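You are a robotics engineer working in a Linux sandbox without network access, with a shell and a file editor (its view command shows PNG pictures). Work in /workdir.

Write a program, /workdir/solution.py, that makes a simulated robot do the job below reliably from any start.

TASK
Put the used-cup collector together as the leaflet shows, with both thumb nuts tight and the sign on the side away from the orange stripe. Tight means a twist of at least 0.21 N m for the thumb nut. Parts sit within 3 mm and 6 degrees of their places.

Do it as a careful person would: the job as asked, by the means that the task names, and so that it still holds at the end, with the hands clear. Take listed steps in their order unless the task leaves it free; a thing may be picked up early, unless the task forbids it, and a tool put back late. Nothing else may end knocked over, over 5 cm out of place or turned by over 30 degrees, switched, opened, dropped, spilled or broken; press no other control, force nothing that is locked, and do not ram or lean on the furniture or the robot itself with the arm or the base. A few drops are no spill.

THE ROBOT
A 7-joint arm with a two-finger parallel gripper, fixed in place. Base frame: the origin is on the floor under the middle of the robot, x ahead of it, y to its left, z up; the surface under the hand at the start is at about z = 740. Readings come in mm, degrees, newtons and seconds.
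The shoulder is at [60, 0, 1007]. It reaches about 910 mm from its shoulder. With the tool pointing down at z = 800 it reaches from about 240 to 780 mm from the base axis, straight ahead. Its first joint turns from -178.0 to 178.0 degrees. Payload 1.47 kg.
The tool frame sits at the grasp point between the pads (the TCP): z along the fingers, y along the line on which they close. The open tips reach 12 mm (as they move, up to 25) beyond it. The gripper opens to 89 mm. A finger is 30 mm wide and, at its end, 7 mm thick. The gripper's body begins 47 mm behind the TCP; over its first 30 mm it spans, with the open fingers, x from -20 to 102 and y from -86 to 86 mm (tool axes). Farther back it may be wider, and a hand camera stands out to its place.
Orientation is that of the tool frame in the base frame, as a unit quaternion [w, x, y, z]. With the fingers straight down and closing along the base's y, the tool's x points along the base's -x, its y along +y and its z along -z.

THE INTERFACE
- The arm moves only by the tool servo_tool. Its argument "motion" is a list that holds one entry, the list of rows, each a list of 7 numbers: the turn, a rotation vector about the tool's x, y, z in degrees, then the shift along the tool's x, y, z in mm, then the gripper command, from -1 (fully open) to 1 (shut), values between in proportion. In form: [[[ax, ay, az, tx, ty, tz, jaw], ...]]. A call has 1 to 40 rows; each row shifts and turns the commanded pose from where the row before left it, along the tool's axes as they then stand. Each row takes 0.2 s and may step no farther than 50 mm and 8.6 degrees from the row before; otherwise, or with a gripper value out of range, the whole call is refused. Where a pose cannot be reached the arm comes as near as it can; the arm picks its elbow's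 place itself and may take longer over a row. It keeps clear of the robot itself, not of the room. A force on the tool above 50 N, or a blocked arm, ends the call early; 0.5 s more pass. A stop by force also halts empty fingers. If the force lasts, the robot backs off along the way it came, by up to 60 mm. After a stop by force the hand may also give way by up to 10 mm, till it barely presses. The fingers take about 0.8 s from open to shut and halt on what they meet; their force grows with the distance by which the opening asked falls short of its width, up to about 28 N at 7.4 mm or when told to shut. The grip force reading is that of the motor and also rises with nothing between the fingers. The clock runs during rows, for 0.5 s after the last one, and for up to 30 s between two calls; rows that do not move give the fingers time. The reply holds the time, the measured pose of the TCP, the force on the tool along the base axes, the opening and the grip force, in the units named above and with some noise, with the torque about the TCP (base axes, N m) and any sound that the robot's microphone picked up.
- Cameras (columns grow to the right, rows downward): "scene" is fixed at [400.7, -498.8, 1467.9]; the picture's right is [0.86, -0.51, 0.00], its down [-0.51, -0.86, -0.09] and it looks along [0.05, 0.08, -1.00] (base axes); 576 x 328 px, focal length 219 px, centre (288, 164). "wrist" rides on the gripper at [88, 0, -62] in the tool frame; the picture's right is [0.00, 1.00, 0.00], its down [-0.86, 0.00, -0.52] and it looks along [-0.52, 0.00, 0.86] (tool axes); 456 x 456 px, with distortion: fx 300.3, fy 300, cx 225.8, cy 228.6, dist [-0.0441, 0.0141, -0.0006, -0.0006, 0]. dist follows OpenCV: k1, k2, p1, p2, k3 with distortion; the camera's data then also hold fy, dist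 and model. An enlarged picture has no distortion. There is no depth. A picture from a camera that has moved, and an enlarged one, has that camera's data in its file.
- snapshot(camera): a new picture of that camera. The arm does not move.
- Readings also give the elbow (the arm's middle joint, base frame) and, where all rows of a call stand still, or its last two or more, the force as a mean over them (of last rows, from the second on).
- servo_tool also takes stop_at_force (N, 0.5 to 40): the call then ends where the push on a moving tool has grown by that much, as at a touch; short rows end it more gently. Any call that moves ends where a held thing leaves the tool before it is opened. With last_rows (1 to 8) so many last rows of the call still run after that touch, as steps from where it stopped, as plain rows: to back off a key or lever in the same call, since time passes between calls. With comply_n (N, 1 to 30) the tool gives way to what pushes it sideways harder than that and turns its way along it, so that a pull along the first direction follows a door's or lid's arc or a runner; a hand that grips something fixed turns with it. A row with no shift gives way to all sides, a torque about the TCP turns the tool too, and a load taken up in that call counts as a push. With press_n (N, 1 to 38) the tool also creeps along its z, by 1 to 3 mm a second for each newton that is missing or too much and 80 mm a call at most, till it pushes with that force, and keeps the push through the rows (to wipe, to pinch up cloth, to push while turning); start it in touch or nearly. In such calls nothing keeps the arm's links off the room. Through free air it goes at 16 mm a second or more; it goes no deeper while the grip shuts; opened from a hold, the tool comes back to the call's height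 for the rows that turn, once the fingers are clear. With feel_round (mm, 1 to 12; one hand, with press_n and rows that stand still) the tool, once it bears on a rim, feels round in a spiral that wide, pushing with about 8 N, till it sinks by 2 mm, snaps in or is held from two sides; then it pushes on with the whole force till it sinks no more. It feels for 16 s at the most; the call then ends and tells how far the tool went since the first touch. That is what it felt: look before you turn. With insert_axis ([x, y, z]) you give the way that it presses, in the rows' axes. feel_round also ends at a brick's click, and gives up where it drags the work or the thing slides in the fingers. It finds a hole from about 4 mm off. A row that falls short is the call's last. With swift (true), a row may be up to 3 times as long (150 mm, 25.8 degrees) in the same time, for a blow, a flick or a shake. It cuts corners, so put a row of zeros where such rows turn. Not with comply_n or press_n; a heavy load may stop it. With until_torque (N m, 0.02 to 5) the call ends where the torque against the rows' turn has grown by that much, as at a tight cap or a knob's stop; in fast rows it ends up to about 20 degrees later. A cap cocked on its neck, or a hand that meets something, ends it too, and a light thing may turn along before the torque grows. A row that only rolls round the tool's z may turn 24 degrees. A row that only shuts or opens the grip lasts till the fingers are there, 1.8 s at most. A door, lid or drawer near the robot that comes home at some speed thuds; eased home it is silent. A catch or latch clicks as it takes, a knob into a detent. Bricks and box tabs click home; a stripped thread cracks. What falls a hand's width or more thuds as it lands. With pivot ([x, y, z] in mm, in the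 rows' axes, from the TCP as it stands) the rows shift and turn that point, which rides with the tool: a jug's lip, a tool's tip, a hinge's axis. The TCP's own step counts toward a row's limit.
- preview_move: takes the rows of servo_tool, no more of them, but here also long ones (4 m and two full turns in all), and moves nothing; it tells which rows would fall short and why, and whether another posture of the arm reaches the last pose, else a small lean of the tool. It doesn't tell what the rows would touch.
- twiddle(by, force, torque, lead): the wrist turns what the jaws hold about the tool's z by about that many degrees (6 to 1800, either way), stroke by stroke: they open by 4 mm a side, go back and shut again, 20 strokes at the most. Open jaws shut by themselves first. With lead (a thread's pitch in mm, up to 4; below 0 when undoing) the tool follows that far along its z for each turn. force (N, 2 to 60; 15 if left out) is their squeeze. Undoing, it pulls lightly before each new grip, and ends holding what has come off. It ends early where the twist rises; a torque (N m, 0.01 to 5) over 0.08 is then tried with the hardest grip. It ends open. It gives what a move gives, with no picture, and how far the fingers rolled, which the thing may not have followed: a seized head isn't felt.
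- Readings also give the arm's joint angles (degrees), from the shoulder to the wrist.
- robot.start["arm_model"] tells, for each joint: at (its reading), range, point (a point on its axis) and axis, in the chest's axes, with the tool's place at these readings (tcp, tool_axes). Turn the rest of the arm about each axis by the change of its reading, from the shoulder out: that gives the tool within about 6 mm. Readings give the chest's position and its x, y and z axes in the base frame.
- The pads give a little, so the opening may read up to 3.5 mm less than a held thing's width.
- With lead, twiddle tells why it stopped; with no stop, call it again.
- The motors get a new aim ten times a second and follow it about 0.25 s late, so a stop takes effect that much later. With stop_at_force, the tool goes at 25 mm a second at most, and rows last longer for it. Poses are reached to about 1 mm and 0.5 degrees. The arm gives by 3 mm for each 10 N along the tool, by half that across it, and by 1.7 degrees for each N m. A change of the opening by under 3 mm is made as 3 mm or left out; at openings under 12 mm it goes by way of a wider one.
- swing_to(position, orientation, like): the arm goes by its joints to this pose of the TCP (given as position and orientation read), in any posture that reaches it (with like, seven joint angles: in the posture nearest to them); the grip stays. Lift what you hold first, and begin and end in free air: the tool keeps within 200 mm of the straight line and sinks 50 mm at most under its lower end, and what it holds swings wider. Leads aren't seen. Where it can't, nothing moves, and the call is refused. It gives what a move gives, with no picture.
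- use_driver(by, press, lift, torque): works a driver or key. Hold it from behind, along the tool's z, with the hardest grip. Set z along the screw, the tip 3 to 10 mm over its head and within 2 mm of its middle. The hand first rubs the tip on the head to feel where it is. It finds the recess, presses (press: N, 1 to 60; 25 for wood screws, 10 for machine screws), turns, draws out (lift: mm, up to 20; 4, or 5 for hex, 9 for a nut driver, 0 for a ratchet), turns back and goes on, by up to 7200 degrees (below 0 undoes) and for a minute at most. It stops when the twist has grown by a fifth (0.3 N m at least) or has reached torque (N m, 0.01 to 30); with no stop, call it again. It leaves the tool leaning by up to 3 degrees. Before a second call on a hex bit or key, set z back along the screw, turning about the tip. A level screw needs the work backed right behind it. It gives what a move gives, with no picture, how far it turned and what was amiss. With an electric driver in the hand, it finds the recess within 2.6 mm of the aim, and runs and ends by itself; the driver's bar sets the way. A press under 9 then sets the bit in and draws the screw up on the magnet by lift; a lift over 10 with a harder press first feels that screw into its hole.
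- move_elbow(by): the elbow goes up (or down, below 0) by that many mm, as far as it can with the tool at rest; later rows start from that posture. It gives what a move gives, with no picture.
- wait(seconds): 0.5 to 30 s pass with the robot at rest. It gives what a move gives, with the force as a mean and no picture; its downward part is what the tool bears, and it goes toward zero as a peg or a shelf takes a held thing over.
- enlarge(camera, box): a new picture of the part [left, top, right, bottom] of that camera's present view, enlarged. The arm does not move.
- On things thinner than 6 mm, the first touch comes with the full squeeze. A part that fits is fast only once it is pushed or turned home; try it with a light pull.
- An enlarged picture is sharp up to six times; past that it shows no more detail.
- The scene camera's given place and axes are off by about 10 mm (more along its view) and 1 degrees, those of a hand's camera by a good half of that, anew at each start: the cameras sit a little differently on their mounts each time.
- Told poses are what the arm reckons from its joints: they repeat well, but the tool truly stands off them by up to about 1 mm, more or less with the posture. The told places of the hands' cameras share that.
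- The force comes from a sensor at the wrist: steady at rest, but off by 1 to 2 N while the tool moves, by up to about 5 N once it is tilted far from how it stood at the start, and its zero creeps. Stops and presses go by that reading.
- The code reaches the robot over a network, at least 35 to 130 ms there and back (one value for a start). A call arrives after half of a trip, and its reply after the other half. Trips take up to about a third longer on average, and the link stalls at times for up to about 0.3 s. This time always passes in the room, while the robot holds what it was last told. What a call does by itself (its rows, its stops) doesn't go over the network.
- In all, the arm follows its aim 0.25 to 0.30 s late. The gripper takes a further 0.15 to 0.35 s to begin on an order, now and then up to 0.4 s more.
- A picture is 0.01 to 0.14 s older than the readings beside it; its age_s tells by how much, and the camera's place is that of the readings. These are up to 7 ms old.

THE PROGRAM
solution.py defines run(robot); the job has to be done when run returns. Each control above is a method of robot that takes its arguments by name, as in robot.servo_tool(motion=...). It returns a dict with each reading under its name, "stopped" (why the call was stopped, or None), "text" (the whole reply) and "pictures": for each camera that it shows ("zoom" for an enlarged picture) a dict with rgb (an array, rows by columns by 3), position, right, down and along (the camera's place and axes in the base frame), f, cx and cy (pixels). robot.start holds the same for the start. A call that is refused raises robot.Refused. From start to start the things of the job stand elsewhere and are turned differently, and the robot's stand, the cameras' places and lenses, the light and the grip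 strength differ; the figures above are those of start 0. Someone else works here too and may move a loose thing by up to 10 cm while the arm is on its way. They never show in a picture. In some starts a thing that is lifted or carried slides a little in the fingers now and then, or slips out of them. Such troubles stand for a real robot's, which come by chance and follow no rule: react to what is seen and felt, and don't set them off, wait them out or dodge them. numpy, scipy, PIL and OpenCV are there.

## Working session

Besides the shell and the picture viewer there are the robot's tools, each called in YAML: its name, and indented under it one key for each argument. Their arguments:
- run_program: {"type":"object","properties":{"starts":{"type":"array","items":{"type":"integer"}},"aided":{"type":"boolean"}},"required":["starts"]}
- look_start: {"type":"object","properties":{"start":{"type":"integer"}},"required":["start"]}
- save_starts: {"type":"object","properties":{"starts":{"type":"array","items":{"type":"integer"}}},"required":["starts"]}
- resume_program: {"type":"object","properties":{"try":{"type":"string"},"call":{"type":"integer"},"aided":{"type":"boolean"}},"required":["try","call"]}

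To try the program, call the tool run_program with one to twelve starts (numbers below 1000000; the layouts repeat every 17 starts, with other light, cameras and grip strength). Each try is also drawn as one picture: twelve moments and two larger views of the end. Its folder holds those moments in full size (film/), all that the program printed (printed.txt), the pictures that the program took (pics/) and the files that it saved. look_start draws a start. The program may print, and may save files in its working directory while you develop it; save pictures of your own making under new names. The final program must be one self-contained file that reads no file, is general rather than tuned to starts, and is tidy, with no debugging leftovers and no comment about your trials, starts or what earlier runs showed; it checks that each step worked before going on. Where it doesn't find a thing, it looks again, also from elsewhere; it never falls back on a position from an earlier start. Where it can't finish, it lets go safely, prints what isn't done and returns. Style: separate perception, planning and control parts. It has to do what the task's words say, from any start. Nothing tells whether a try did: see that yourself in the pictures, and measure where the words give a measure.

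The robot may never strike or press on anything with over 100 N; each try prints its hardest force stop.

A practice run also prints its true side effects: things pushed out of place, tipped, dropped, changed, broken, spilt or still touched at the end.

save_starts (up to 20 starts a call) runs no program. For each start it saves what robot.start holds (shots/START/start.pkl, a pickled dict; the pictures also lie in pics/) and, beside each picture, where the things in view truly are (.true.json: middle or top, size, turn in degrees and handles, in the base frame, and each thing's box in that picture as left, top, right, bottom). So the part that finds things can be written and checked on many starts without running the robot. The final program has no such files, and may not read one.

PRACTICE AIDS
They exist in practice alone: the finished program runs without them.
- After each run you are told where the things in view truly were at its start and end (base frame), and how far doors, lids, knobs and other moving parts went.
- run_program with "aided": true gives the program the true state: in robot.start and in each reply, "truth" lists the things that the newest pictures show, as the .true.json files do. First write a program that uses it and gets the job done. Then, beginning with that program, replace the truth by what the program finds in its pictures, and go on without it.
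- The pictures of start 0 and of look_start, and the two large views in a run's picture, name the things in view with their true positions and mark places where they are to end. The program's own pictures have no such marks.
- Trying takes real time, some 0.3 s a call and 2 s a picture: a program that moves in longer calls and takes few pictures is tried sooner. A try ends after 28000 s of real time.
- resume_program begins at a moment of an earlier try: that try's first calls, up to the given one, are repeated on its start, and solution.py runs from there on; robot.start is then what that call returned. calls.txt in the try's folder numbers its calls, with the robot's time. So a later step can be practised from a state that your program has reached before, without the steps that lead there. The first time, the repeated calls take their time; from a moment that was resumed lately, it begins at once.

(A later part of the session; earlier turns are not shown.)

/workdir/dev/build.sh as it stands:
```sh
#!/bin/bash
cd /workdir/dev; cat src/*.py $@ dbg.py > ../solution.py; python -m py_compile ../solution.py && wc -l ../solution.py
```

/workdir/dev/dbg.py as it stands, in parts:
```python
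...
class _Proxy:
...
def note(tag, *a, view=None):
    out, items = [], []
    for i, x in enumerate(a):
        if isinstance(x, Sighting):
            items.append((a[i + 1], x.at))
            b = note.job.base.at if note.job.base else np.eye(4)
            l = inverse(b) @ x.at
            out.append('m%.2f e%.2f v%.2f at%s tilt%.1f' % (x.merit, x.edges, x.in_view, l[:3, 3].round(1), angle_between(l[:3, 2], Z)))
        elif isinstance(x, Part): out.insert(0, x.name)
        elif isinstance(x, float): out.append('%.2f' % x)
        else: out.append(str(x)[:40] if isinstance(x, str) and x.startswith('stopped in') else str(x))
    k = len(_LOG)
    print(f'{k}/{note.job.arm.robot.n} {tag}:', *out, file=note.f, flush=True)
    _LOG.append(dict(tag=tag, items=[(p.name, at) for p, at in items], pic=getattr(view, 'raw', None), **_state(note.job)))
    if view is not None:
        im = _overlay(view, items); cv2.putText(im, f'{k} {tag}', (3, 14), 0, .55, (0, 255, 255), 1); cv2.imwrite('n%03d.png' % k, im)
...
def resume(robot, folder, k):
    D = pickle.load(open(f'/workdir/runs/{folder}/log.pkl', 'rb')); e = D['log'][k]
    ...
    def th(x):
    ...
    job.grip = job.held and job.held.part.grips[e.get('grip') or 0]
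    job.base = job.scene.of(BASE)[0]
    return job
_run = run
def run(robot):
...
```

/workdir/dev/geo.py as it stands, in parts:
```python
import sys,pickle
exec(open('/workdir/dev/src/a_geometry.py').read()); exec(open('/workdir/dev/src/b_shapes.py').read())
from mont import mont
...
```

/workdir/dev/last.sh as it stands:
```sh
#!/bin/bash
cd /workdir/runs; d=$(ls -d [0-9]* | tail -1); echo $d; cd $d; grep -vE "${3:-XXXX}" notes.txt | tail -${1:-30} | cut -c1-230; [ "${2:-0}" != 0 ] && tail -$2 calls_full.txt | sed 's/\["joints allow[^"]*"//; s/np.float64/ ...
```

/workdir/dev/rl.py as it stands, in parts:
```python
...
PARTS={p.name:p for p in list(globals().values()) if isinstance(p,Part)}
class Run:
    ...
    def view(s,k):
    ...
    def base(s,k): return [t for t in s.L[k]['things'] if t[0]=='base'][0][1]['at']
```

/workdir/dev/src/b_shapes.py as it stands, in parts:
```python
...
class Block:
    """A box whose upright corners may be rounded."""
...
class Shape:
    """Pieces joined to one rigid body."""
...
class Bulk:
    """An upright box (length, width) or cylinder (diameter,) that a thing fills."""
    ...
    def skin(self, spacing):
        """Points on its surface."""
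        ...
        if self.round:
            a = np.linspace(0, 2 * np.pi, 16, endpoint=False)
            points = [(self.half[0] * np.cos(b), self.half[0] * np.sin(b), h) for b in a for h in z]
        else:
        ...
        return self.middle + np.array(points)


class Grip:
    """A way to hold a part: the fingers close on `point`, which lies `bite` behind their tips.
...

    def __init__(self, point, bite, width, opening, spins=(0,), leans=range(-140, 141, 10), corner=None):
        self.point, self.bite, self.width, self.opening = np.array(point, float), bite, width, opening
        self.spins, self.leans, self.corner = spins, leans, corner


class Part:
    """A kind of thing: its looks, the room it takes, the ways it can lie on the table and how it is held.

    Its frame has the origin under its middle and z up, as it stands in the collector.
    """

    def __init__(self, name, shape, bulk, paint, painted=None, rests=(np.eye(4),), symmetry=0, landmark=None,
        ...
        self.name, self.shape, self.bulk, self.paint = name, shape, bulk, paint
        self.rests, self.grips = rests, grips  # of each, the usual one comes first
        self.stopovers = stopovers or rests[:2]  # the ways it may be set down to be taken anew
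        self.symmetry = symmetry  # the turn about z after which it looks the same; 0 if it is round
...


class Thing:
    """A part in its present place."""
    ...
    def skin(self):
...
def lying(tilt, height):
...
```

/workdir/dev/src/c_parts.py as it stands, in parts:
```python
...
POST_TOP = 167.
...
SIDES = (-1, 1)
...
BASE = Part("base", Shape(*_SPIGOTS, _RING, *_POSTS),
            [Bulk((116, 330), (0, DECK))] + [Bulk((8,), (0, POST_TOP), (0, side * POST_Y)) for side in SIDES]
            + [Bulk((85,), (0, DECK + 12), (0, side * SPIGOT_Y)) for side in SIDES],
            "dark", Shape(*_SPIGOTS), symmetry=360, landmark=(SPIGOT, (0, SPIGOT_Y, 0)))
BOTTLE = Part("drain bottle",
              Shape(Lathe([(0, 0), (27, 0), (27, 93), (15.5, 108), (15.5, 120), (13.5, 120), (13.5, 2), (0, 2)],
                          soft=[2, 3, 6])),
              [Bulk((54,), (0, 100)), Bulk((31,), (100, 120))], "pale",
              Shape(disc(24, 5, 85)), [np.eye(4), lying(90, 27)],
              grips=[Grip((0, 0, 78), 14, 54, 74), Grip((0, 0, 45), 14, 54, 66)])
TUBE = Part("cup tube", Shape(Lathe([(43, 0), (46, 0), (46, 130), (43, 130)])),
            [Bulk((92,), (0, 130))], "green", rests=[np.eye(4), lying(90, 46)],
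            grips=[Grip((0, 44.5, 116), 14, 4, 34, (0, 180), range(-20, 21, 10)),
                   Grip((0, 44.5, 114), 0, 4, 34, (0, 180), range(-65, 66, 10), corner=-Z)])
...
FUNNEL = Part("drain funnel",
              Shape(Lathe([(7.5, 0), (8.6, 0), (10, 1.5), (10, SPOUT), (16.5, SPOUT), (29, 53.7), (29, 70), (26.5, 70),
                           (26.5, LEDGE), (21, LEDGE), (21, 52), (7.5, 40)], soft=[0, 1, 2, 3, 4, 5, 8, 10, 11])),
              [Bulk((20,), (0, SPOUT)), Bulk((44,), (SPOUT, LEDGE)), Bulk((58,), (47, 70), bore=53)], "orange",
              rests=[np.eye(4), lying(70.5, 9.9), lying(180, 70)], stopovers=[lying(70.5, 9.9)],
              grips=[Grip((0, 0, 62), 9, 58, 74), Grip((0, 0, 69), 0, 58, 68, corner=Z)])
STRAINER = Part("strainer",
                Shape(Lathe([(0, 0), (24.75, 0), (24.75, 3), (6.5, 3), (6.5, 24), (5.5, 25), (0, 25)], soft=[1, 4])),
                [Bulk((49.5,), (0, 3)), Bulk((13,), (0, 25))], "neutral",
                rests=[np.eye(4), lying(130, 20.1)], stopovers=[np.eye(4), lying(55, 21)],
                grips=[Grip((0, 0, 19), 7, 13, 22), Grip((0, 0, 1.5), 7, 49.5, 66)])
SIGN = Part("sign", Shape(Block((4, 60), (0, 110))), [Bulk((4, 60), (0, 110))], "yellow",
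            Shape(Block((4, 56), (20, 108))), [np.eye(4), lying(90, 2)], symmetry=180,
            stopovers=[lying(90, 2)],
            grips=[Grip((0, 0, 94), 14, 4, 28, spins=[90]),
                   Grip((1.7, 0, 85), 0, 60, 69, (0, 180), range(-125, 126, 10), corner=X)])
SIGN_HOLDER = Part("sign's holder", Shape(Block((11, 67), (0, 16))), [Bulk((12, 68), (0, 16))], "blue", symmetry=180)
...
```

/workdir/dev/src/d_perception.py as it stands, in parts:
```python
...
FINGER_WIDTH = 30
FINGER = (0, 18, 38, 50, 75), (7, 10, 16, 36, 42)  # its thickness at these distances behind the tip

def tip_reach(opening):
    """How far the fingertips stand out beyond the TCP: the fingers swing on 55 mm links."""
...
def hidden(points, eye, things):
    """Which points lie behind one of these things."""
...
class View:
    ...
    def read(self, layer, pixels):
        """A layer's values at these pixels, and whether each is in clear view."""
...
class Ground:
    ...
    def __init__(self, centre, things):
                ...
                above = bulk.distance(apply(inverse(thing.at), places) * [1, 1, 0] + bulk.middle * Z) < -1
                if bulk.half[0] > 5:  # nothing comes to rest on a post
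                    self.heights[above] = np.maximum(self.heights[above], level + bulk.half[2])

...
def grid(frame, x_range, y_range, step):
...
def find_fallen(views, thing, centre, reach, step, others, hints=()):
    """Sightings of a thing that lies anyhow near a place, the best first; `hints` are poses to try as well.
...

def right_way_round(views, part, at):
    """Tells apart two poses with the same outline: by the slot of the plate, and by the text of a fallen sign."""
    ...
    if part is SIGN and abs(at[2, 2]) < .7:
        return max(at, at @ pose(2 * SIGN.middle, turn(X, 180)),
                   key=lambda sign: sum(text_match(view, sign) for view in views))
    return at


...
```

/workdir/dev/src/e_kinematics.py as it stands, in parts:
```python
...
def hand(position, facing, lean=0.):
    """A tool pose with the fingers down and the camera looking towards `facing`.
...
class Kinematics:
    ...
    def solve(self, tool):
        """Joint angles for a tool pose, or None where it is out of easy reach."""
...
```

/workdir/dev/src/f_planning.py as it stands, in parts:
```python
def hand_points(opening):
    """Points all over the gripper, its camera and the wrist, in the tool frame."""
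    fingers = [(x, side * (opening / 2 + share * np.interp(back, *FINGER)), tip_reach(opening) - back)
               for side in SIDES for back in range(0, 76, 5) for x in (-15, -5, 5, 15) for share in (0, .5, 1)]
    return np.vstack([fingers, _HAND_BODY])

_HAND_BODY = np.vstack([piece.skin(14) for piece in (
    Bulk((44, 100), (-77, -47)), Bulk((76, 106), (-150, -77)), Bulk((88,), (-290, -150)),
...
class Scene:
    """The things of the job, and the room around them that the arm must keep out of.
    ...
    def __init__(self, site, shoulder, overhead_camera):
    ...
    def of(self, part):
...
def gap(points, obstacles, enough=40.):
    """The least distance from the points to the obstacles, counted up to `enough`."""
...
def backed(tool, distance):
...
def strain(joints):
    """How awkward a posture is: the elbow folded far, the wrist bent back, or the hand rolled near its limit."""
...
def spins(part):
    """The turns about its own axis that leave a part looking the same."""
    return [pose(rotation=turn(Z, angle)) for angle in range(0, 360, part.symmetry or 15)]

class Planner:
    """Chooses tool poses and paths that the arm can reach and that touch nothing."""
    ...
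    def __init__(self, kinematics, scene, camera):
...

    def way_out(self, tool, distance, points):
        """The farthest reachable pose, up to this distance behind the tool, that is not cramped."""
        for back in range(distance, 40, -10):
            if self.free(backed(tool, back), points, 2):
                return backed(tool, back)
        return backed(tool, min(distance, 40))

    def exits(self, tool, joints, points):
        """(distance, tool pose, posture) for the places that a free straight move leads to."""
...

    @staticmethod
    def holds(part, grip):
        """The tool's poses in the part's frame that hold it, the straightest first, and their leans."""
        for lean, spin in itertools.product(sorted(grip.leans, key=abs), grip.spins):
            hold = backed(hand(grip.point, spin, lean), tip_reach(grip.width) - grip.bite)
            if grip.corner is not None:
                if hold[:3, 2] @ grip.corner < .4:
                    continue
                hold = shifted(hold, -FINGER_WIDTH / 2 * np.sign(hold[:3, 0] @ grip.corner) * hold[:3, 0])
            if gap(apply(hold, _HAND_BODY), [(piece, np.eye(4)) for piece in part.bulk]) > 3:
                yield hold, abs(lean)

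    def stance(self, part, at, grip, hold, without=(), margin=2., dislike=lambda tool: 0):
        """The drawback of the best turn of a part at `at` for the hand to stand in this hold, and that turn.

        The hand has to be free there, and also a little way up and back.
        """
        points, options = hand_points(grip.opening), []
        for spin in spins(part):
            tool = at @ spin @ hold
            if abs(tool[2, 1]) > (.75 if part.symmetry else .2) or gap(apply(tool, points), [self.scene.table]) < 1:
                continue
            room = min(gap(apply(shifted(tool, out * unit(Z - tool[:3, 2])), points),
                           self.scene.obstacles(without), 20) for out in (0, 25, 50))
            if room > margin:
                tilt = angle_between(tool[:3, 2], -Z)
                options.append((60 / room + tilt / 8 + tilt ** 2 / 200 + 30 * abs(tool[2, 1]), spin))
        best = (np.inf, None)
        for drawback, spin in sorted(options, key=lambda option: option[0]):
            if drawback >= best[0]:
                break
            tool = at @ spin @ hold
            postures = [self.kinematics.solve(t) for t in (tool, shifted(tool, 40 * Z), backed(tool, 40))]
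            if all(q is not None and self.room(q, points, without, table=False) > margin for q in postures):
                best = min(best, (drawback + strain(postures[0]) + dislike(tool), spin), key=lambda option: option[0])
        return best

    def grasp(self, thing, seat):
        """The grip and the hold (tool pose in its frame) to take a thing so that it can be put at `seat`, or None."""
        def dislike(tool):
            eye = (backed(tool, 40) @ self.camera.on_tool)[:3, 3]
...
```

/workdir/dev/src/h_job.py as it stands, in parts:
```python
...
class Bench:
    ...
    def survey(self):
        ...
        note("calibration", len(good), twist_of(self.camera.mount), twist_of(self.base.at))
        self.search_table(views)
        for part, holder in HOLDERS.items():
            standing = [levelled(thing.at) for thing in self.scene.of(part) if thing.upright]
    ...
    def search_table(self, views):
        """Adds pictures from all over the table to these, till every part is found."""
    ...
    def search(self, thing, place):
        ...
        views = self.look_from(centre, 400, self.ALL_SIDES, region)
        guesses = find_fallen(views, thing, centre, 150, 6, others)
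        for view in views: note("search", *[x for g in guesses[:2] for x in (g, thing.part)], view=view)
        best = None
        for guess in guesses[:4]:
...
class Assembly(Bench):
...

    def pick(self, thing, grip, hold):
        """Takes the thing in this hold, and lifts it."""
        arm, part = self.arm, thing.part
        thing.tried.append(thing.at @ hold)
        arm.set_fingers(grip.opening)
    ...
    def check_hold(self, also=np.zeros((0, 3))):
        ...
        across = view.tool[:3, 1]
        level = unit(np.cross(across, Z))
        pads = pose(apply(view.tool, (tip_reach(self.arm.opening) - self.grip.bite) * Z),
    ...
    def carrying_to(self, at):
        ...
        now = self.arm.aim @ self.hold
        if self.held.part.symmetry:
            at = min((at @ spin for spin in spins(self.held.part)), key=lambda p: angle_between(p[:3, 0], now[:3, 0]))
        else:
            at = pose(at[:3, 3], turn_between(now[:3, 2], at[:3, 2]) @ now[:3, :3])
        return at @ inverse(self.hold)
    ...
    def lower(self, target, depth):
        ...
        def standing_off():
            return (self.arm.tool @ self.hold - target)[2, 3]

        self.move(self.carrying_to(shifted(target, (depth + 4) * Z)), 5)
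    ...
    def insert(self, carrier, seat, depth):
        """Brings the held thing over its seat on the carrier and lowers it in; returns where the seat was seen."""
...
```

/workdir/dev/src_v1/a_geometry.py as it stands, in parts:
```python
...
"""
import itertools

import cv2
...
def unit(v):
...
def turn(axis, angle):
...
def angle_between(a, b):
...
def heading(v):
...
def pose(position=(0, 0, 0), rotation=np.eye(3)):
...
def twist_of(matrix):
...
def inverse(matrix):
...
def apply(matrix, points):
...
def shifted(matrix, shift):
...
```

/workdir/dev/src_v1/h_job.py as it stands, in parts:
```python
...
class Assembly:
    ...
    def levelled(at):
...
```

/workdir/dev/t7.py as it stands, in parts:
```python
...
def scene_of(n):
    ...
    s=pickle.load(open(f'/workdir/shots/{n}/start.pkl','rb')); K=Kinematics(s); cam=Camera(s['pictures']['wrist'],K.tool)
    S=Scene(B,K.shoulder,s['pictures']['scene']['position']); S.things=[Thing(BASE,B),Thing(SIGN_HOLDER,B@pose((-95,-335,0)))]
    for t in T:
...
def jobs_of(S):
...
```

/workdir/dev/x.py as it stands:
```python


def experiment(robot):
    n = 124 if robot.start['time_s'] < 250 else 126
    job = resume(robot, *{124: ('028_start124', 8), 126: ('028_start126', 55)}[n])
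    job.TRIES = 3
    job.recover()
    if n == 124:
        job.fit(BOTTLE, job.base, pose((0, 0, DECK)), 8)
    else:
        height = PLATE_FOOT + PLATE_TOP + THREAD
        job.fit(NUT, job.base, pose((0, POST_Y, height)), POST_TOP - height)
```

View /workdir/dev/m1.png

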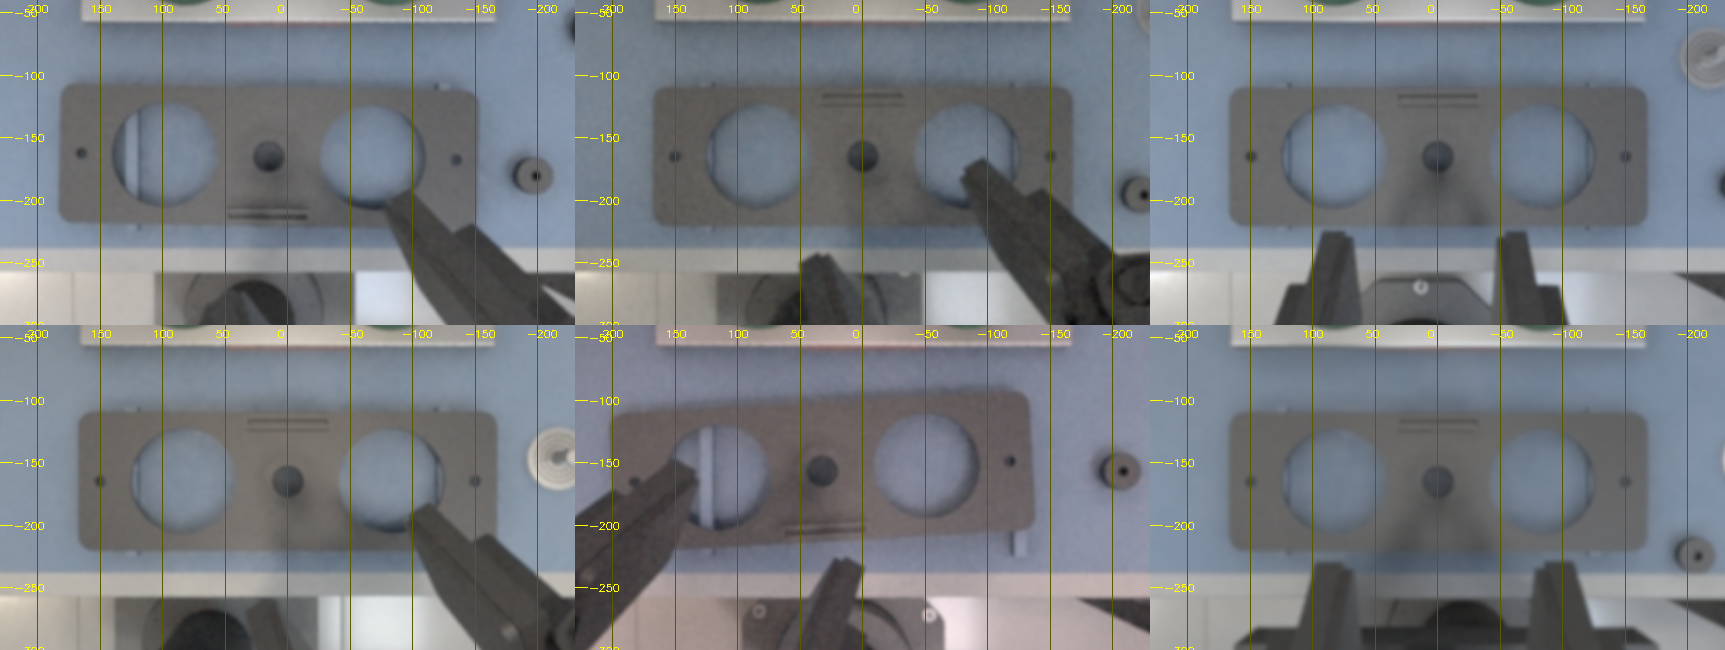

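```bash
cd /workdir/dev; python - <<'EOF'
p='src/b_shapes.py'; s=open(p).read()
s=s.replace('''    def __init__(self, point, bite, width, opening, spins=(0,), leans=range(-140, 141, 10), corner=None):
        self.point, self.bite, self.width, self.opening = np.array(point, float), bite, width, opening
        self.spins, self.leans, self.corner = spins, leans, corner
''','''    def __init__(self, point, bite, width, opening, spins=(0,), leans=range(-140, 141, 10), corner=None):
        self.point, self.bite, self.width, self.opening = np.array(point, float), bite, width, opening
        self.spins, self.leans, self.corner, self.offsets = spins, leans, corner, (0,)

    def cramped(self):
        """The same grip for tight places: the fingers are less open, and may be set off to one side."""
        grip = copy.copy(self)
        grip.opening = max(self.width + 7, 14)
        grip.offsets = (0, -9, 9) if self.corner is None and not self.point[1] else (0,)
        return grip
''')
s=s.replace("        self.rests, self.grips = rests, grips  # of each, the usual one comes first\n","        self.rests, self.grips = rests, [*grips, *(grip.cramped() for grip in grips)]  # the usual ones come first\n")
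open(p,'w').write(s)
p='src/a_geometry.py'; s=open(p).read()
s=s.replace("import itertools\n","import copy\nimport functools\nimport itertools\n")
open(p,'w').write(s)
p='src/c_parts.py'; s=open(p).read()
s=s.replace("grips=[Grip((0, 0, 78), 14, 54, 74), Grip((0, 0, 45), 14, 54, 66)])","grips=[Grip((0, 0, z), 14, 54, 74) for z in (78, 48, 20)])")
s=s.replace('''
KIT = {''','''RISERS = Part("plate's risers", Shape(*[Block((114, 10), (0, 9), (-165, side * 125)) for side in SIDES]),
              [Bulk((114, 10), (0, 9), (-165, side * 125)) for side in SIDES], "blue")  # placed as seen from the base

KIT = {''')
open(p,'w').write(s)

p='src/f_planning.py'; s=open(p).read()
a=s.index('    @staticmethod\n    def holds(')
s=s[:a]+'''    @staticmethod
    def holds(part, grip):
        """The tool's poses in the part's frame that hold it, the straightest first, each with its drawback."""
        for offset, lean, spin in itertools.product(grip.offsets, sorted(grip.leans, key=abs), grip.spins):
            hold = backed(hand(grip.point, spin, lean), tip_reach(grip.width) - grip.bite) @ pose(offset * X)
            if grip.corner is not None:
                if hold[:3, 2] @ grip.corner < .4:
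                    continue
                hold = shifted(hold, -FINGER_WIDTH / 2 * np.sign(hold[:3, 0] @ grip.corner) * hold[:3, 0])
            if gap(apply(hold, _HAND_BODY), [(piece, np.eye(4)) for piece in part.bulk]) > 3:
                yield hold, abs(lean) / 4 + abs(offset)

    def stance(self, part, at, grip, hold, without=(), margin=2., dislike=lambda tool: 0):
        """The drawback of the best turn of a part at `at` for the hand to stand in this hold, and that turn.

        The hand has to be free there, and also a little way up and back.
        """
        points, options = hand_points(grip.opening), []
        for spin in spins(part):
            tool = at @ spin @ hold
            tilt = angle_between(tool[:3, 2], -Z)
            if tilt < 100 and gap(apply(tool, points), [self.scene.table]) > 1:
                options.append((tilt / 8 + tilt ** 2 / 200 + 40 * abs(tool[2, 1]), spin))
        best, obstacles = (np.inf, None), self.scene.obstacles(without)
        for drawback, spin in sorted(options, key=lambda option: option[0]):
            tool, room = at @ spin @ hold, 20
            for shift in 0, 25 * Z, -25 * tool[:3, 2], 50 * unit(Z - tool[:3, 2]):
                if room > margin and drawback + 60 / room < best[0]:
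                    room = gap(apply(shifted(tool, shift), points), obstacles, room)
            if room > margin and drawback + 60 / room < best[0]:
                postures = [self.kinematics.solve(t) for t in (tool, shifted(tool, 40 * Z), backed(tool, 40))]
                if all(q is not None and self.room(q, points, without, table=False) > margin for q in postures):
                    best = min(best, (drawback + 60 / room + strain(postures[0]) + dislike(tool), spin),
                               key=lambda option: option[0])
        return best

    def picks(self, thing, grip):
        """The holds in which a thing can be taken where it lies, the best first: (drawback, hold, its turn)."""
        def dislike(tool):
            eye = (backed(tool, 40) @ self.camera.on_tool)[:3, 3]
            blocked = hidden(thing.skin[::5], eye, [other for other in self.scene.things if other is not thing])
            alike = [abs(tool[:3, 1] @ old[:3, 1]) > .9 and tool[:3, 2] @ old[:3, 2] > .99 for old in thing.tried]
            return 20 * max(blocked.mean() - .25, 0) + 15 * sum(alike)

        stances = [(drawback, hold, *self.stance(thing.part, thing.at, grip, hold, [thing], dislike=dislike))
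                   for hold, drawback in self.holds(thing.part, grip)]
        return sorted(((drawback + more, hold, spin) for drawback, hold, more, spin in stances if spin is not None),
                      key=lambda pick: pick[0])

    def grasp(self, thing, goal, picks=None, without=()):
        """The grip and the hold (tool pose in its frame) to take a thing so that it can be put at `goal`, or None."""
        for grip in thing.part.grips:
            least, best = np.inf, None
            for picking, hold, spin in picks(grip) if picks else self.picks(thing, grip):
                if picking < least:
                    drawback = picking + self.stance(thing.part, goal, grip, hold, [thing])[0]
                    if drawback < least:
                        least, best = drawback, spin @ hold
            if best is not None:
                return grip, best
        return None

    def open_spots(self, thing):
        """The most open places on the table, some way apart and away from its edge."""
        obstacles, places = self.scene.obstacles([thing]), grid(np.eye(4), (-170, 200), (-370, 371), 20)
        rooms = [gap(apply(self.scene.site, [place + 5 * Z, place + 60 * Z]), obstacles, min(place[0] + 240, 130))
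                 for place in places]
        spots = []
        for i in np.argsort(rooms)[::-1]:
            if rooms[i] > 45 and all(np.linalg.norm(places[i] - spot) > 90 for spot in spots):
                spots.append(places[i])
        return apply(self.scene.site, np.reshape(spots[:5], (-1, 3)))

    def stopover(self, thing):
        """A free pose on the table from which a thing is easier to take, and the grasp to get it there; or None."""
        picks, part = functools.cache(lambda grip: self.picks(thing, grip)), thing.part
        spots, obstacles = self.open_spots(thing), self.scene.obstacles([thing])
        self.scene.things.remove(thing)
        try:
            for rest, spot in itertools.product(part.stopovers, spots):
                gain = rest[2, 2] - thing.at[2, 2]
                for angle in range(0, 360, 360 if rest[2, 2] > .99 else 45):
                    at = pose(spot, self.scene.site[:3, :3] @ turn(Z, angle)) @ rest
                    moved = Thing(part, shifted(at, (spot - apply(at, part.middle)) * [1, 1, 0]))
                    grasp = gap(moved.skin, obstacles) > 10 and self.grasp(thing, moved.at, picks)
                    if grasp and (gain > .6 or self.grasp(moved, thing.seat)):
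                        return moved.at, grasp
            return None
        finally:
            self.scene.things.append(thing)
'''
s=s.replace("def grasp(self, thing, goal, picks=None, without=()):","def grasp(self, thing, goal, picks=None):")
open(p,'w').write(s)

p='src/h_job.py'; s=open(p).read()
s=s.replace('''        self.search_table(views)
        for part, holder''','''        self.scene.things.append(Thing(RISERS, levelled(self.base.at)))
        self.search_table(views)
        for part, holder''')
s=s.replace("level = unit(np.cross(across, Z))","level = unit(np.cross(across, Z)) if abs(across[2]) < .9 else view.tool[:3, 0]")
open(p,'w').write(s)
EOF
sed -i 's/S.things=\[Thing(BASE,B),/S.things=[Thing(BASE,B),Thing(RISERS,B),/' t7.py
cat >> rl.py <<'EOF'
    def scene(s,k):
        e=s.L[k]; S=Scene(s.D['site'],s.K.shoulder,s.D['start']['pictures']['scene']['position'])
        for n,d in e['things']:
            t=Thing(PARTS[n],None); t.__dict__.update(d); S.things.append(t)
        if not S.of(RISERS): S.things.append(Thing(RISERS,levelled(S.of(BASE)[0].at)))
        s.cam.mount=e['mount']
        return S,Planner(s.K,S,s.cam)
EOF
cat > t18.py <<'EOF'
from rl import *
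R=Run('029_start124'); S,P=R.scene(8); th=S.of(BOTTLE)[0]; b=R.base(8)
t0=time.time(); print(P.grasp(th,th.seat), time.time()-t0)
print(apply(inverse(b),P.open_spots(th)))
so=P.stopover(th); print(time.time()-t0, so and (twist_of(inverse(b)@so[0]), BOTTLE.grips.index(so[1][0]), angle_between((th.at@so[1][1])[:3,2],-Z),angle_between((so[0]@so[1][1])[:3,2],-Z)))
EOF
python t18.py; time python t7.py 0 5
```

```text
(<env.Grip object at 0x7f46096ea850>, array([[ 0.43, -0.5 ,  0.75, -6.05],
       [-0.25, -0.87, -0.43,  3.49],
       [ 0.87,  0.  , -0.5 , 52.04],
       [ 0.  ,  0.  ,  0.  ,  1.  ]])) 1.2072548866271973
[[ 190.1   352.05   -1.01]
 [ 106.22 -367.5    -0.56]
 [ -33.13 -246.75   -0.12]
 [-109.79  373.67    0.  ]
 [ -50.44  253.35   -0.17]]
8.15220856666565 (array([ 106.22, -367.5 ,   -0.56,   -0.01,    0.19,   -0.31]), 1, np.float64(41.27513160658617), np.float64(59.99999999999999))
0 ttle 0>0 r1@233(1,1)|tube 0>0 r1@206(2,1)|tube 0>0 r1@246(1,1)|late 0>0 r1@202(0,1)| nut 0>0 r1@187(1,0)| nut 0>0 r1@175(1,1)|nnel 14>70 r1@189(2,1)|iner 0>0 r1@197(2,0)|sign 0>0 r1@224(0,1)
5 ttle 0>0 r1@233(3,1)|tube 0>0 r1@286(3,1)|tube 0>0 r1@166(1,1)|late 0>0 r1@153(0,1)| nut 0>0 r1@187(1,0)| nut 0>0 r1@187(1,0)|nnel 40>29 r1@199(2,1)|iner 9>9 r2@156(1,1)|sign 0>0 r1@144(0,1)
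real	0m33.217s
user	0m33.343s
sys	0m0.040s
```

```bash
cd /workdir/dev; python - <<'EOF'
p='src/h_job.py'; s=open(p).read()
s=s.replace('''        guesses = find_fallen(views, thing, centre, 150, 6, others)
        for view in views: note("search", *[x for g in guesses[:2] for x in (g, thing.part)], view=view)
''','''        guesses = find_fallen(views, thing, centre, 150, 6, others, [thing.at])
        for view in views: note("search", *[x for g in guesses[:3] for x in (g, thing.part)], view=view)
''')
open(p,'w').write(s)
p='dbg.py'; s=open(p).read()
s=s.replace("        elif isinstance(x, Part): out.insert(0, x.name)\n","        elif isinstance(x, Part): out[:0] = [x.name] * (x.name not in out)\n")
s=s.replace("    print(f'{k}/{note.job.arm.robot.n} {tag}:', *out, file=note.f, flush=True)\n","    if not (_LOG and tag in ('search', 'examined') and out == note.last): print(f'{k}/{note.job.arm.robot.n} {tag}:', *out, file=note.f, flush=True)\n    note.last = out\n")
s=s.replace("    job.base = job.scene.of(BASE)[0]\n","    job.base = job.scene.of(BASE)[0]\n    if not job.scene.of(RISERS): job.scene.things.append(Thing(RISERS, levelled(job.base.at)))\n")
open(p,'w').write(s)
EOF
./build.sh x.py; (timeout 900 python t14.py "ttle,tube, nut,nnel,iner,sign" 1 5 > o1.txt 2>&1 &)
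```

```text
1845 ../solution.py
```

resume_program:
  try: "028_start124"
  call: 79

```text
start 124: the program ran to its end; ended at 275 s after 56 calls; force stops 0; side effects: cc base is still touched; picture: runs/031_start124/film.png
truly, at the start (base frame, mm): drain bottle middle [342.0, -292.0, 800.0], turned -12.0 degrees; top plate middle [308.0, -77.0, 761.0], turned -92.0 degrees; cup tube middle [289.0, 207.0, 805.0], turned 135.0 degrees; cup tube middle [474.0, 307.0, 805.0], turned 51.0 degrees; drain funnel middle [444.0, -433.0, 760.0], turned -49.0 degrees; strainer middle [624.0, -316.0, 752.0], turned -77.0 degrees; cup sign middle [366.0, -385.0, 795.0], turned -90.0 degrees; thumb nut middle [305.0, -408.0, 747.0], turned 80.0 degrees; thumb nut middle [232.0, -326.0, 747.0], turned 43.0 degrees; green tea pack middle [310.0, -560.0, 749.0], turned -86.0 degrees; brown tea-break box left inner wall middle [193.0, -686.0, 741.0], turned to 0.0 degrees (shut 90.0, open 0.0)
truly, at the end (base frame, mm): drain bottle middle [460.0, -51.0, 814.0], turned -58.0 degrees; top plate middle [308.0, -77.0, 761.0], turned -92.0 degrees; cup tube middle [289.0, 207.0, 805.0], turned 135.0 degrees; cup tube middle [474.0, 307.0, 805.0], turned 51.0 degrees; drain funnel middle [444.0, -433.0, 760.0], turned -49.0 degrees; strainer middle [624.0, -316.0, 752.0], turned -77.0 degrees; cup sign middle [366.0, -385.0, 795.0], turned -90.0 degrees; thumb nut middle [305.0, -408.0, 747.0], turned 80.0 degrees; thumb nut middle [232.0, -326.0, 747.0], turned 43.0 degrees; cup collector base middle [460.0, -50.0, 824.0], turned -90.0 degrees; cup collector leaflet middle [644.0, -50.0, 973.0], turned -90.0 degrees
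truly, parts that move: brown tea-break box left inner wall turns from 90 (shut) to 0 (open) degrees: 0 at the start, 0 to 0 on the way, 0 at the end
real 136 s, cpu 64 s
```

```bash
cd /workdir/dev; ./last.sh 30; cat o1.txt
```

```text
031_start124
0/82 dropped: drain bottle [  0.71   1.6  165.41]
1/100 search: drain bottle m0.79 e0.79 v1.00 at[-12.3  30.7  51.6] tilt89.7 m0.43 e0.43 v0.94 at[ 23.7 162.3  54.4] tilt92.2 m0.35 e0.35 v0.98 at[ 26.3 139.4  42.2] tilt65.4
5/112 examined: drain bottle m0.82 e0.82 v1.00 at[-13.1  30.6  52. ] tilt89.6
8/117 before grasp: drain bottle m0.86 e0.86 v1.00 at[-13.3  30.3  53.1] tilt90.3 [ -6.05   3.49  52.04 139.3  -37.33  80.43]
9/120 grip: 53.20 [-5.2 -0.2  2.8]
10/124 in hand: drain bottle m0.72 e0.72 v0.69 at[-13.4  29.3  92. ] tilt89.7 [ 0.73 -0.3   0.67 -0.    0.8   0.16] 53.20 [-0.3  0.4 -1.2]
11/129 in hand: drain bottle m0.83 e0.83 v0.71 at[ 0.1 -0.1 39.9] tilt0.2 [ 0.04  0.03 -0.3  -0.03 -0.03  0.  ] 53.20 [ 0.1 -0.1  0.3]
12/129 carrier: base m0.47 e0.71 v0.20 at[-0.3 -1.1 -0.2] tilt0.0 [-0.3  -1.08 -0.15 -0.03 -0.    0.1 ]
13/131 lowered: [ 0.24  0.3  -0.28  0.16 -0.18 90.12] stopped in row 4: the force on the tool  [-0.4 -0.4  0.9] [ 0.05 -0.03  0.01]
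14/135 fitted: drain bottle m0.85 e0.85 v0.98 at[-1.  -2.4 13.5] tilt0.2 [-0.71 -1.38 -0.39  0.24  0.05 -0.  ]
15/135 done: drain bottle
1 ttle1: so,15>89(22s) 0>89 | tube1: 24>65 24>65 | tube1: 70>19 NONE |  nut1: 39>50 0>89 |  nut2: so,49>39 so,49>39 |  nut1: 39>50 14>89 |  nut2: so,49>39 so,49>39 | nnel1: 20>50 10>59 | nnel2: NONE NONE | iner1: NONE NONE | sign1: so,54>34 54>34 NONE 55>34
```

```bash
cd /workdir/dev; ./last.sh 0 14 | cut -c1-260; ls ../runs/031_start124/film | tail -4
```

```text
031_start124
122 servo_tool {'rows': 3, 'sum': [0.0, 0.0, 0.0, -10.97, 12.5, -18.67], 'jaw': (1.0)} -> [430.8, 30.2, 838.4] [-0.3, 0.6, -1.1] [-0.09, -0.1, -0.02] 53.2 27.6 ]
123 wait {'seconds': 0.5} -> [430.9, 30.1, 838.2] [-0.3, 0.4, -1.2] [-0.09, -0.11, -0.01] 53.2 27.1 []
125 servo_tool {'rows': 5, 'sum': [0.0, 0.0, 0.0, -52.66, 59.99, -89.6], 'jaw': (1.0)} -> [431.5, 30.4, 958.8] [-0.1, 0.1, -1.5] [-0.06, -0.11, 0.02] 53.2 27.6 ]
126 swing_to {'position': [457.0, -55.2, 912.9], 'like': [-35.9, -1.7, 0.0, 142.1, 65.3, 70.3, -137.6]} -> [457.2, -55.4, 912.7] [0.1, -0.4, 0.3] [-0.04, 0.04, 0.04] 53.2 27.7 []
127 servo_tool {'rows': 4, 'sum': [0.01, -0.02, -0.01, -68.71, 0.22, 40.82], 'jaw': (1.0)} -> [457.7, -55.6, 833.2] [0.1, -0.2, 0.1] [-0.03, 0.04, 0.04] 53.2 27.8 ]
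128 wait {'seconds': 0.5} -> [457.4, -55.4, 833.2] [0.1, -0.1, 0.3] [-0.05, 0.05, 0.03] 53.2 27.5 []
130 servo_tool {'rows': 3, 'sum': [-0.02, 0.0, -0.04, -12.43, 0.22, 6.2], 'jaw': (1.0)} -> [457.4, -57.1, 819.2] [0.1, -0.2, 0.0] [-0.01, 0.03, 0.04] 53.2 27.2 ]
131 servo_tool {'stop_at_force': 5, 'rows': 4, 'sum': [0.0, -0.0, 0.0, -12.9, -0.01, 7.66], 'jaw': (1.0)} -> [457.1, -56.2, 806.8] [-0.4, -0.4, 0.9] [0.05, -0.03, 0.01] 53.2 27.6 stopped in row 4: the force on the tool changed by as much as was asked
132 servo_tool {'rows': 2, 'sum': [0.0, 0.0, 0.0, 0.0, 0.0, 0.0], 'jaw': (-0.66)} -> [457.1, -56.2, 806.8] [-0.4, -0.4, 0.3] [0.01, -0.02, -0.01] 74.0 0.0 ]
133 servo_tool {'rows': 7, 'sum': [0.0, 0.0, 0.0, -0.0, 0.0, -70.0], 'jaw': (-0.66)} -> [426.8, -103.5, 841.1] [0.5, 5.9, -1.6] [0.0, 0.08, 0.29] 73.2 0.0 ]
134 wait {'seconds': 0.5} -> [426.7, -103.6, 841.1] [0.1, 5.9, -1.3] [-0.02, 0.06, 0.25] 73.2 0.1 []
08_255s.png
09_255s.png
10_269s.png
11_275s.png
```

View /workdir/runs/031_start124/film.png

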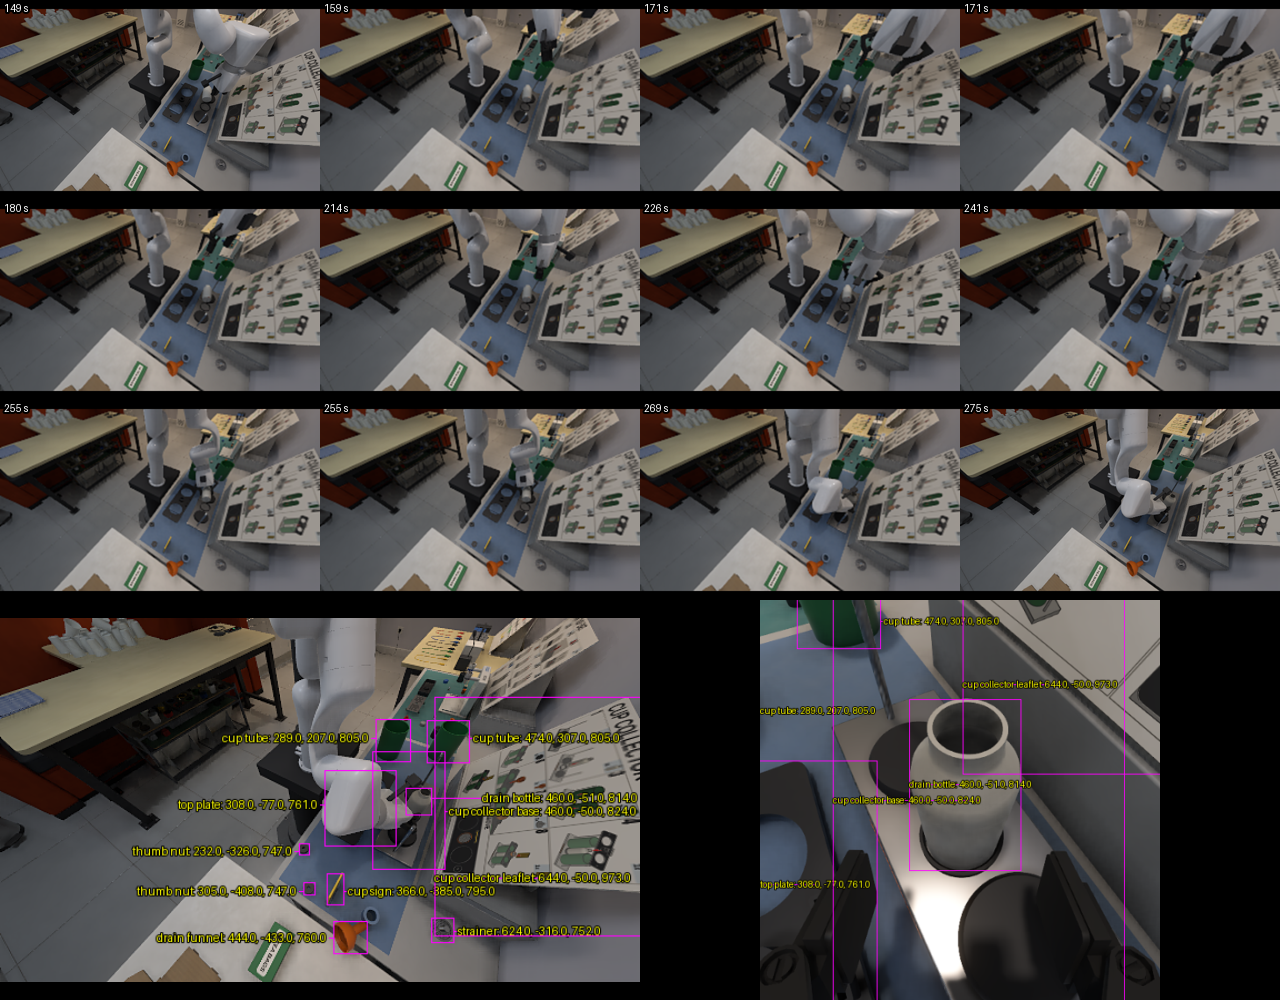

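```bash
cd /workdir/dev; python - <<'EOF'
p='src/d_perception.py'; s=open(p).read()
s=s.replace("FINGER = (0, 18, 38, 50, 75), (7, 10, 16, 36, 42)","FINGER = (0, 18, 38, 50, 75, 90, 120), (7, 10, 16, 36, 42, 42, 18)")
s=s.replace("if bulk.half[0] > 5:  # nothing","if bulk.half[1] + bulk.half[0] > 15:  # nothing")
open(p,'w').write(s)
p='src/f_planning.py'; s=open(p).read()
s=s.replace("for side in SIDES for back in range(0, 76, 5) for x in (-15, -5, 5, 15) for share in (0, .5, 1)]","for side in SIDES for back in range(0, 121, 5) for x in (-15, -5, 5, 15) for share in (0, .35, .7, 1)]")
s=s.replace("piece.skin(14) for piece in (","piece.skin(11) for piece in (")
a=s.index('    def way_out('); b=s.index('    def exits(')
s=s[:a]+'''    def way_out(self, tool, distance, points):
        """The farthest pose, up to this distance behind the tool, that the hand can freely back to."""
        steps = np.arange(20, distance + 1, 5)
        free = itertools.takewhile(lambda back: self.free(backed(tool, back), points, 1), steps[2:])
        return backed(tool, max([min(distance, 25), *free]))

'''+s[b:]
open(p,'w').write(s)
p='src/c_parts.py'; s=open(p).read()
s=s.replace("Bulk((8,), (0, POST_TOP)","Bulk((11,), (0, POST_TOP)")
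open(p,'w').write(s)
p='src/b_shapes.py'; s=open(p).read()
s=s.replace("a = np.linspace(0, 2 * np.pi, 16, endpoint=False)\n            points","a = np.linspace(0, 2 * np.pi, max(16, 4 * int(1.6 * self.half[0] / spacing)), endpoint=False)\n            points")
open(p,'w').write(s)
EOF
cat o1.txt; cat > t18.py <<'EOF'
from t7 import *
S,K,cam=scene_of(1); P=Planner(K,S,cam); J=jobs_of(S); print(len(hand_points(50)))
for th,seat in J[:7]: th.at=seat; th.loose=False
th,th.seat=J[7]; th.at=pose([*th.at[:2,3],740],turn(Z,40))@STRAINER.rests[1]
print(apply(inverse(S.site),P.open_spots(th)))
for g in STRAINER.grips:
    ps=P.picks(th,g); print([(round(d),round(angle_between(h[:3,2],-Z)),round(angle_between((th.at@sp@h)[:3,2],-Z))) for d,h,sp in ps])
for spot in P.open_spots(th)[:2]:
  for a in range(0,360,45):
    at=pose(spot,turn(Z,a))@STRAINER.stopovers[1]; print(a,Thing(STRAINER,at).skin[:,2].min()-740,P.grasp(th,at) is not None)
EOF
python t18.py
```

```text
1 ttle1: so,15>89(22s) 0>89 | tube1: 24>65 24>65 | tube1: 70>19 NONE |  nut1: 39>50 0>89 |  nut2: so,49>39 so,49>39 |  nut1: 39>50 14>89 |  nut2: so,49>39 so,49>39 | nnel1: 20>50 10>59 | nnel2: NONE NONE | iner1: NONE NONE | sign1: so,54>34 54>34 NONE 55>34
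5 ttle1: 19>70 39>50 | tube1: 70>19 34>55 | tube1: NONE NONE |  nut1: 14>89 39>50 |  nut2: so,59>29 so,59>29 |  nut1: 0>89 0>89 |  nut2: so,49>39 so,49>39 | nnel1: 30>39 10>59 | nnel2: NONE NONE | iner1: so,0>0 so,0>0 | sign1: so,54>34 54>34 NONE 55>34
2028
[[ -30.  310.    0.]
 [ 130. -350.    0.]
 [  70.  350.    0.]
 [ 170.  350.    0.]
 [-130.  290.    0.]]
[]
[(48, 130, 11), (49, 140, 15)]
[]
[(48, 130, 11), (49, 140, 15), (55, 130, 11), (55, 140, 10), (59, 140, 15), (68, 120, 16), (76, 100, 33)]
0 0.7259869038474562 False
45 0.7259869038474562 False
90 0.7259869038474562 False
135 0.7259869038474562 False
180 0.7259869038474562 False
225 0.7259869038474562 False
270 0.7259869038474562 False
315 0.7259869038474562 False
0 0.7259869038474562 False
45 0.7259869038474562 False
90 0.7259869038474562 False
135 0.7259869038474562 False
180 0.7259869038474562 False
225 0.7259869038474562 False
270 0.7259869038474562 False
315 0.7259869038474562 False
```

```bash
cd /workdir/dev; python - <<'EOF'
p='src/f_planning.py'; s=open(p).read()
s=s.replace('''    """The turns about its own axis that leave a part looking the same."""
    return [pose(rotation=turn(Z, angle)) for angle in range(0, 360, part.symmetry or 15)]''','''    """The turns that leave a part looking the same."""
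    ends = [np.eye(4), end_for_end(part)] if part is TUBE else [np.eye(4)]
    return [end @ pose(rotation=turn(Z, angle)) for end in ends for angle in range(0, 360, part.symmetry or 15)]''')
s=s.replace('''        """The grip and the hold (tool pose in its frame) to take a thing so that it can be put at `goal`, or None."""''','''        """How to take a thing so that it can be put at `goal`, or None.

        That is a grip, a hold (the tool's pose in the thing's frame) and the turn of that frame that it goes with.
        """''')
s=s.replace('''                        least, best = drawback, spin @ hold
            if best is not None:
                return grip, best''','''                        least, best = drawback, (grip, hold, spin)
            if best:
                return best''')
a=s.index('    def stopover(')
s=s[:a]+'''    def moves(self, thing, rests, most_spots):
        """The free poses on the table, lying in these ways, that a thing can be taken to, each with its grasp."""
        picks, part = functools.cache(lambda grip: self.picks(thing, grip)), thing.part
        obstacles = self.scene.obstacles([thing])
        for rest, spot in itertools.product(rests, self.open_spots(thing)[:most_spots]):
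            for angle in range(0, 360, 360 if rest[2, 2] > .99 else 45):
                at = pose(spot, self.scene.site[:3, :3] @ turn(Z, angle)) @ rest
                at = shifted(at, (spot - apply(at, part.middle)) * [1, 1, 0])
                grasp = gap(apply(at, part.skin), obstacles) > 10 and self.grasp(thing, at, picks)
                if grasp:
                    yield at, grasp

    def stopover(self, thing, further=True):
        """A pose on the table from which a thing is easier to take, and the grasp to get it there; or None."""
        def from_there(at, plan):
            now, thing.at = thing.at, at
            found, thing.at = plan(), now
            return found

        for at, grasp in self.moves(thing, thing.part.stopovers, 5):
            if at[2, 2] > thing.at[2, 2] + .6 or from_there(at, lambda: self.grasp(thing, thing.seat)):
                return at, grasp
        as_it_lies = min(thing.part.rests, key=lambda rest: abs(rest[2, 2] - thing.at[2, 2]))
        for at, grasp in itertools.islice(self.moves(thing, [as_it_lies], 2), 8 * further):
            if from_there(at, lambda: self.stopover(thing, False)):
                return at, grasp
        return None
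'''
open(p,'w').write(s)

p='src/d_perception.py'; s=open(p).read()
s=s.replace("at @ pose(2 * SIGN.middle, turn(X, 180)),\n                   key","at @ end_for_end(SIGN), key")
s=s.replace("def right_way_round(","def end_for_end(part):\n    return pose(2 * part.middle, turn(X, 180))\n\n\ndef right_way_round(")
open(p,'w').write(s)

p='src/c_parts.py'; s=open(p).read()
s=s.replace("stopovers=[lying(70.5, 9.9)],\n              grips=[Grip((0, 0, 62), 9, 58, 74), Grip((0, 0, 69), 0, 58, 68, corner=Z)])","stopovers=[lying(70.5, 9.9), lying(90, 29)],\n              grips=[Grip((0, 0, 62), 9, 58, 74), Grip((0, 0, 69), 0, 58, 68, corner=Z), Grip((0, 0, 20), 9, 20, 36)])")
s=s.replace("stopovers=[np.eye(4), lying(55, 21)]","stopovers=[np.eye(4), lying(45, 18), lying(62, 22)]")
s=s.replace('''Grip((0, 0, 94), 14, 4, 28, spins=[90]),
                   Grip((1.7, 0, 85), 0, 60, 69, (0, 180), range(-125, 126, 10), corner=X)])''','''Grip((0, 0, 94), 14, 4, 28, spins=[90])]
            + [Grip((1.7, 0, z), 0, 60, 69, (0, 180), range(-155, 156, 10), corner=X) for z in (85, 55, 25)])''')
open(p,'w').write(s)

p='src/h_job.py'; s=open(p).read()
s=s.replace('''    def pick(self, thing, grip, hold):
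        """Takes the thing in this hold, and lifts it."""
        arm, part = self.arm, thing.part
''','''    def pick(self, thing, grip, hold, spin):
        """Takes the thing with this grasp, and lifts it."""
        arm, part, thing.at = self.arm, thing.part, thing.at @ spin
''')
s=s.replace('''        if self.held.part.symmetry:
            at = min((at @ spin for spin in spins(self.held.part)), key=lambda p: angle_between(p[:3, 0], now[:3, 0]))
        else:
''','''        at = max((at @ spin for spin in spins(self.held.part)), key=lambda p: np.sum(p[:3, :3] * now[:3, :3]))
        if not self.held.part.symmetry:
''')
s=s.replace('''            return (self.arm.tool @ self.hold - target)[2, 3]
''','''            return apply(self.arm.tool @ self.hold - target, self.held.part.middle)[2]
''')
open(p,'w').write(s)
EOF
sed -i 's/g,h=g$/g,h,sp0=g; h=sp0@h/' t7.py
cat > t14.py <<'EOF'
from t7 import *
rng=np.random.default_rng(int(sys.argv[2]))
def solve(P,S,th,depth=0):
    g=P.grasp(th,th.seat)
    if g:
        tool=th.at@g[2]@g[1]; sp=P.stance(th.part,th.seat,g[0],g[1],[th])[1]
        return 'g%d:%d>%d'%(th.part.grips.index(g[0]),angle_between(tool[:3,2],-Z),angle_between((th.seat@sp@g[1])[:3,2],-Z))
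    if depth>2: return 'FAIL'
    s=P.stopover(th)
    if s is None: return 'NONE'+('(nopick)' if not any(P.picks(th,g) for g in th.part.grips) else '')
    rest=min(th.part.rests,key=lambda r:abs(r[2,2]-s[0][2,2]-.01*(th.part is FUNNEL)))
    th.at=pose([*s[0][:2,3],740],turn(Z,heading(s[0][:3,2])))@rest
    return 'so,'+solve(P,S,th,depth+1)
for n in map(int,sys.argv[2:]):
    S,K,cam=scene_of(n); P=Planner(K,S,cam); out=[]
    for th,seat in jobs_of(S):
        p=th.part; th.seat=seat; src=th.at
        for ri,rest in enumerate(p.rests):
            if ri==0 or p.name[-4:] not in sys.argv[1].split(','): continue
            res=[]
            for k in range(4 if p is SIGN else 2):
                for _ in range(100):
                    a=rng.uniform(0,360) if p is not SIGN else heading(S.site[:3,0])+180*(k%2)+rng.normal(0,20)
                    at=pose([*src[:2,3],740],turn(Z,a))@pose((rng.uniform(5,35),0,0))@rest
                    if p is SIGN and k>1: at=at@end_for_end(SIGN)
                    th.at=at
                    if gap(th.skin,S.obstacles([th]))>1: break
                t0=time.time(); res.append(solve(P,S,th)+('(%.0fs)'%(time.time()-t0) if time.time()-t0>40 else ''))
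            out.append('%s%d: %s'%(p.name[-4:],ri,' '.join(res)))
        th.at=seat; th.loose=False
    print(n,' | '.join(out),flush=True)
EOF
(timeout 560 python t14.py "ttle,tube,nnel,iner,sign" 1 9 > o1.txt 2>&1 &) ; timeout 560 python t14.py "ttle,tube,nnel,iner,sign" 5 12 > o2.txt 2>&1; cat o1.txt o2.txt
```

```text
1 ttle1: so,g1:17>80 g3:29>59 | tube1: g0:70>19 g0:70>19 | tube1: g0:70>19 g0:70>19 | nnel1: g0:20>50 g0:30>39 | nnel2: so,g0:40>29 so,g0:40>29 | iner1: so,g0:0>0 so,g0:0>0 | sign1: so,g1:54>34 g1:54>34 so,g1:54>34 g1:55>34
9 ttle1: so,g0:0>0 g0:9>80 | tube1: g0:70>19 g0:70>19 | tube1: g0:70>19 g0:80>19 | nnel1: so,g0:40>29 g0:40>29 | nnel2: so,g0:40>29 so,g0:40>29 | iner1: so,g0:0>0 so,g0:0>0 | sign1: so,g1:24>65 g1:34>54 g1:35>54 g1:35>54
5 ttle1: so,g4:9>80 so,g4:9>80 | tube1: g0:70>19 g0:70>19 | tube1: g0:70>19 g0:70>19 | nnel1: g0:10>59 g0:41>29 | nnel2: so,g0:40>29 so,g0:40>29 | iner1: NONE(nopick) so,g0:0>0 | sign1: so,g2:54>34 g2:54>34 g1:55>34 g1:55>34
12 ttle1: g0:24>70 g0:29>59 | tube1: g0:70>19 g0:70>19 | tube1: g0:70>19 g1:55>34 | nnel1: g3:10>59 g0:10>59 | nnel2: so,g0:40>29 so,g0:40>29 | iner1: so,g0:0>0 so,so,g0:0>0 | sign1: so,g2:54>34 g1:65>24 g1:65>24 g1:55>34
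```

```bash
cd /workdir/dev; ./build.sh
```

```text
1848 ../solution.py
```

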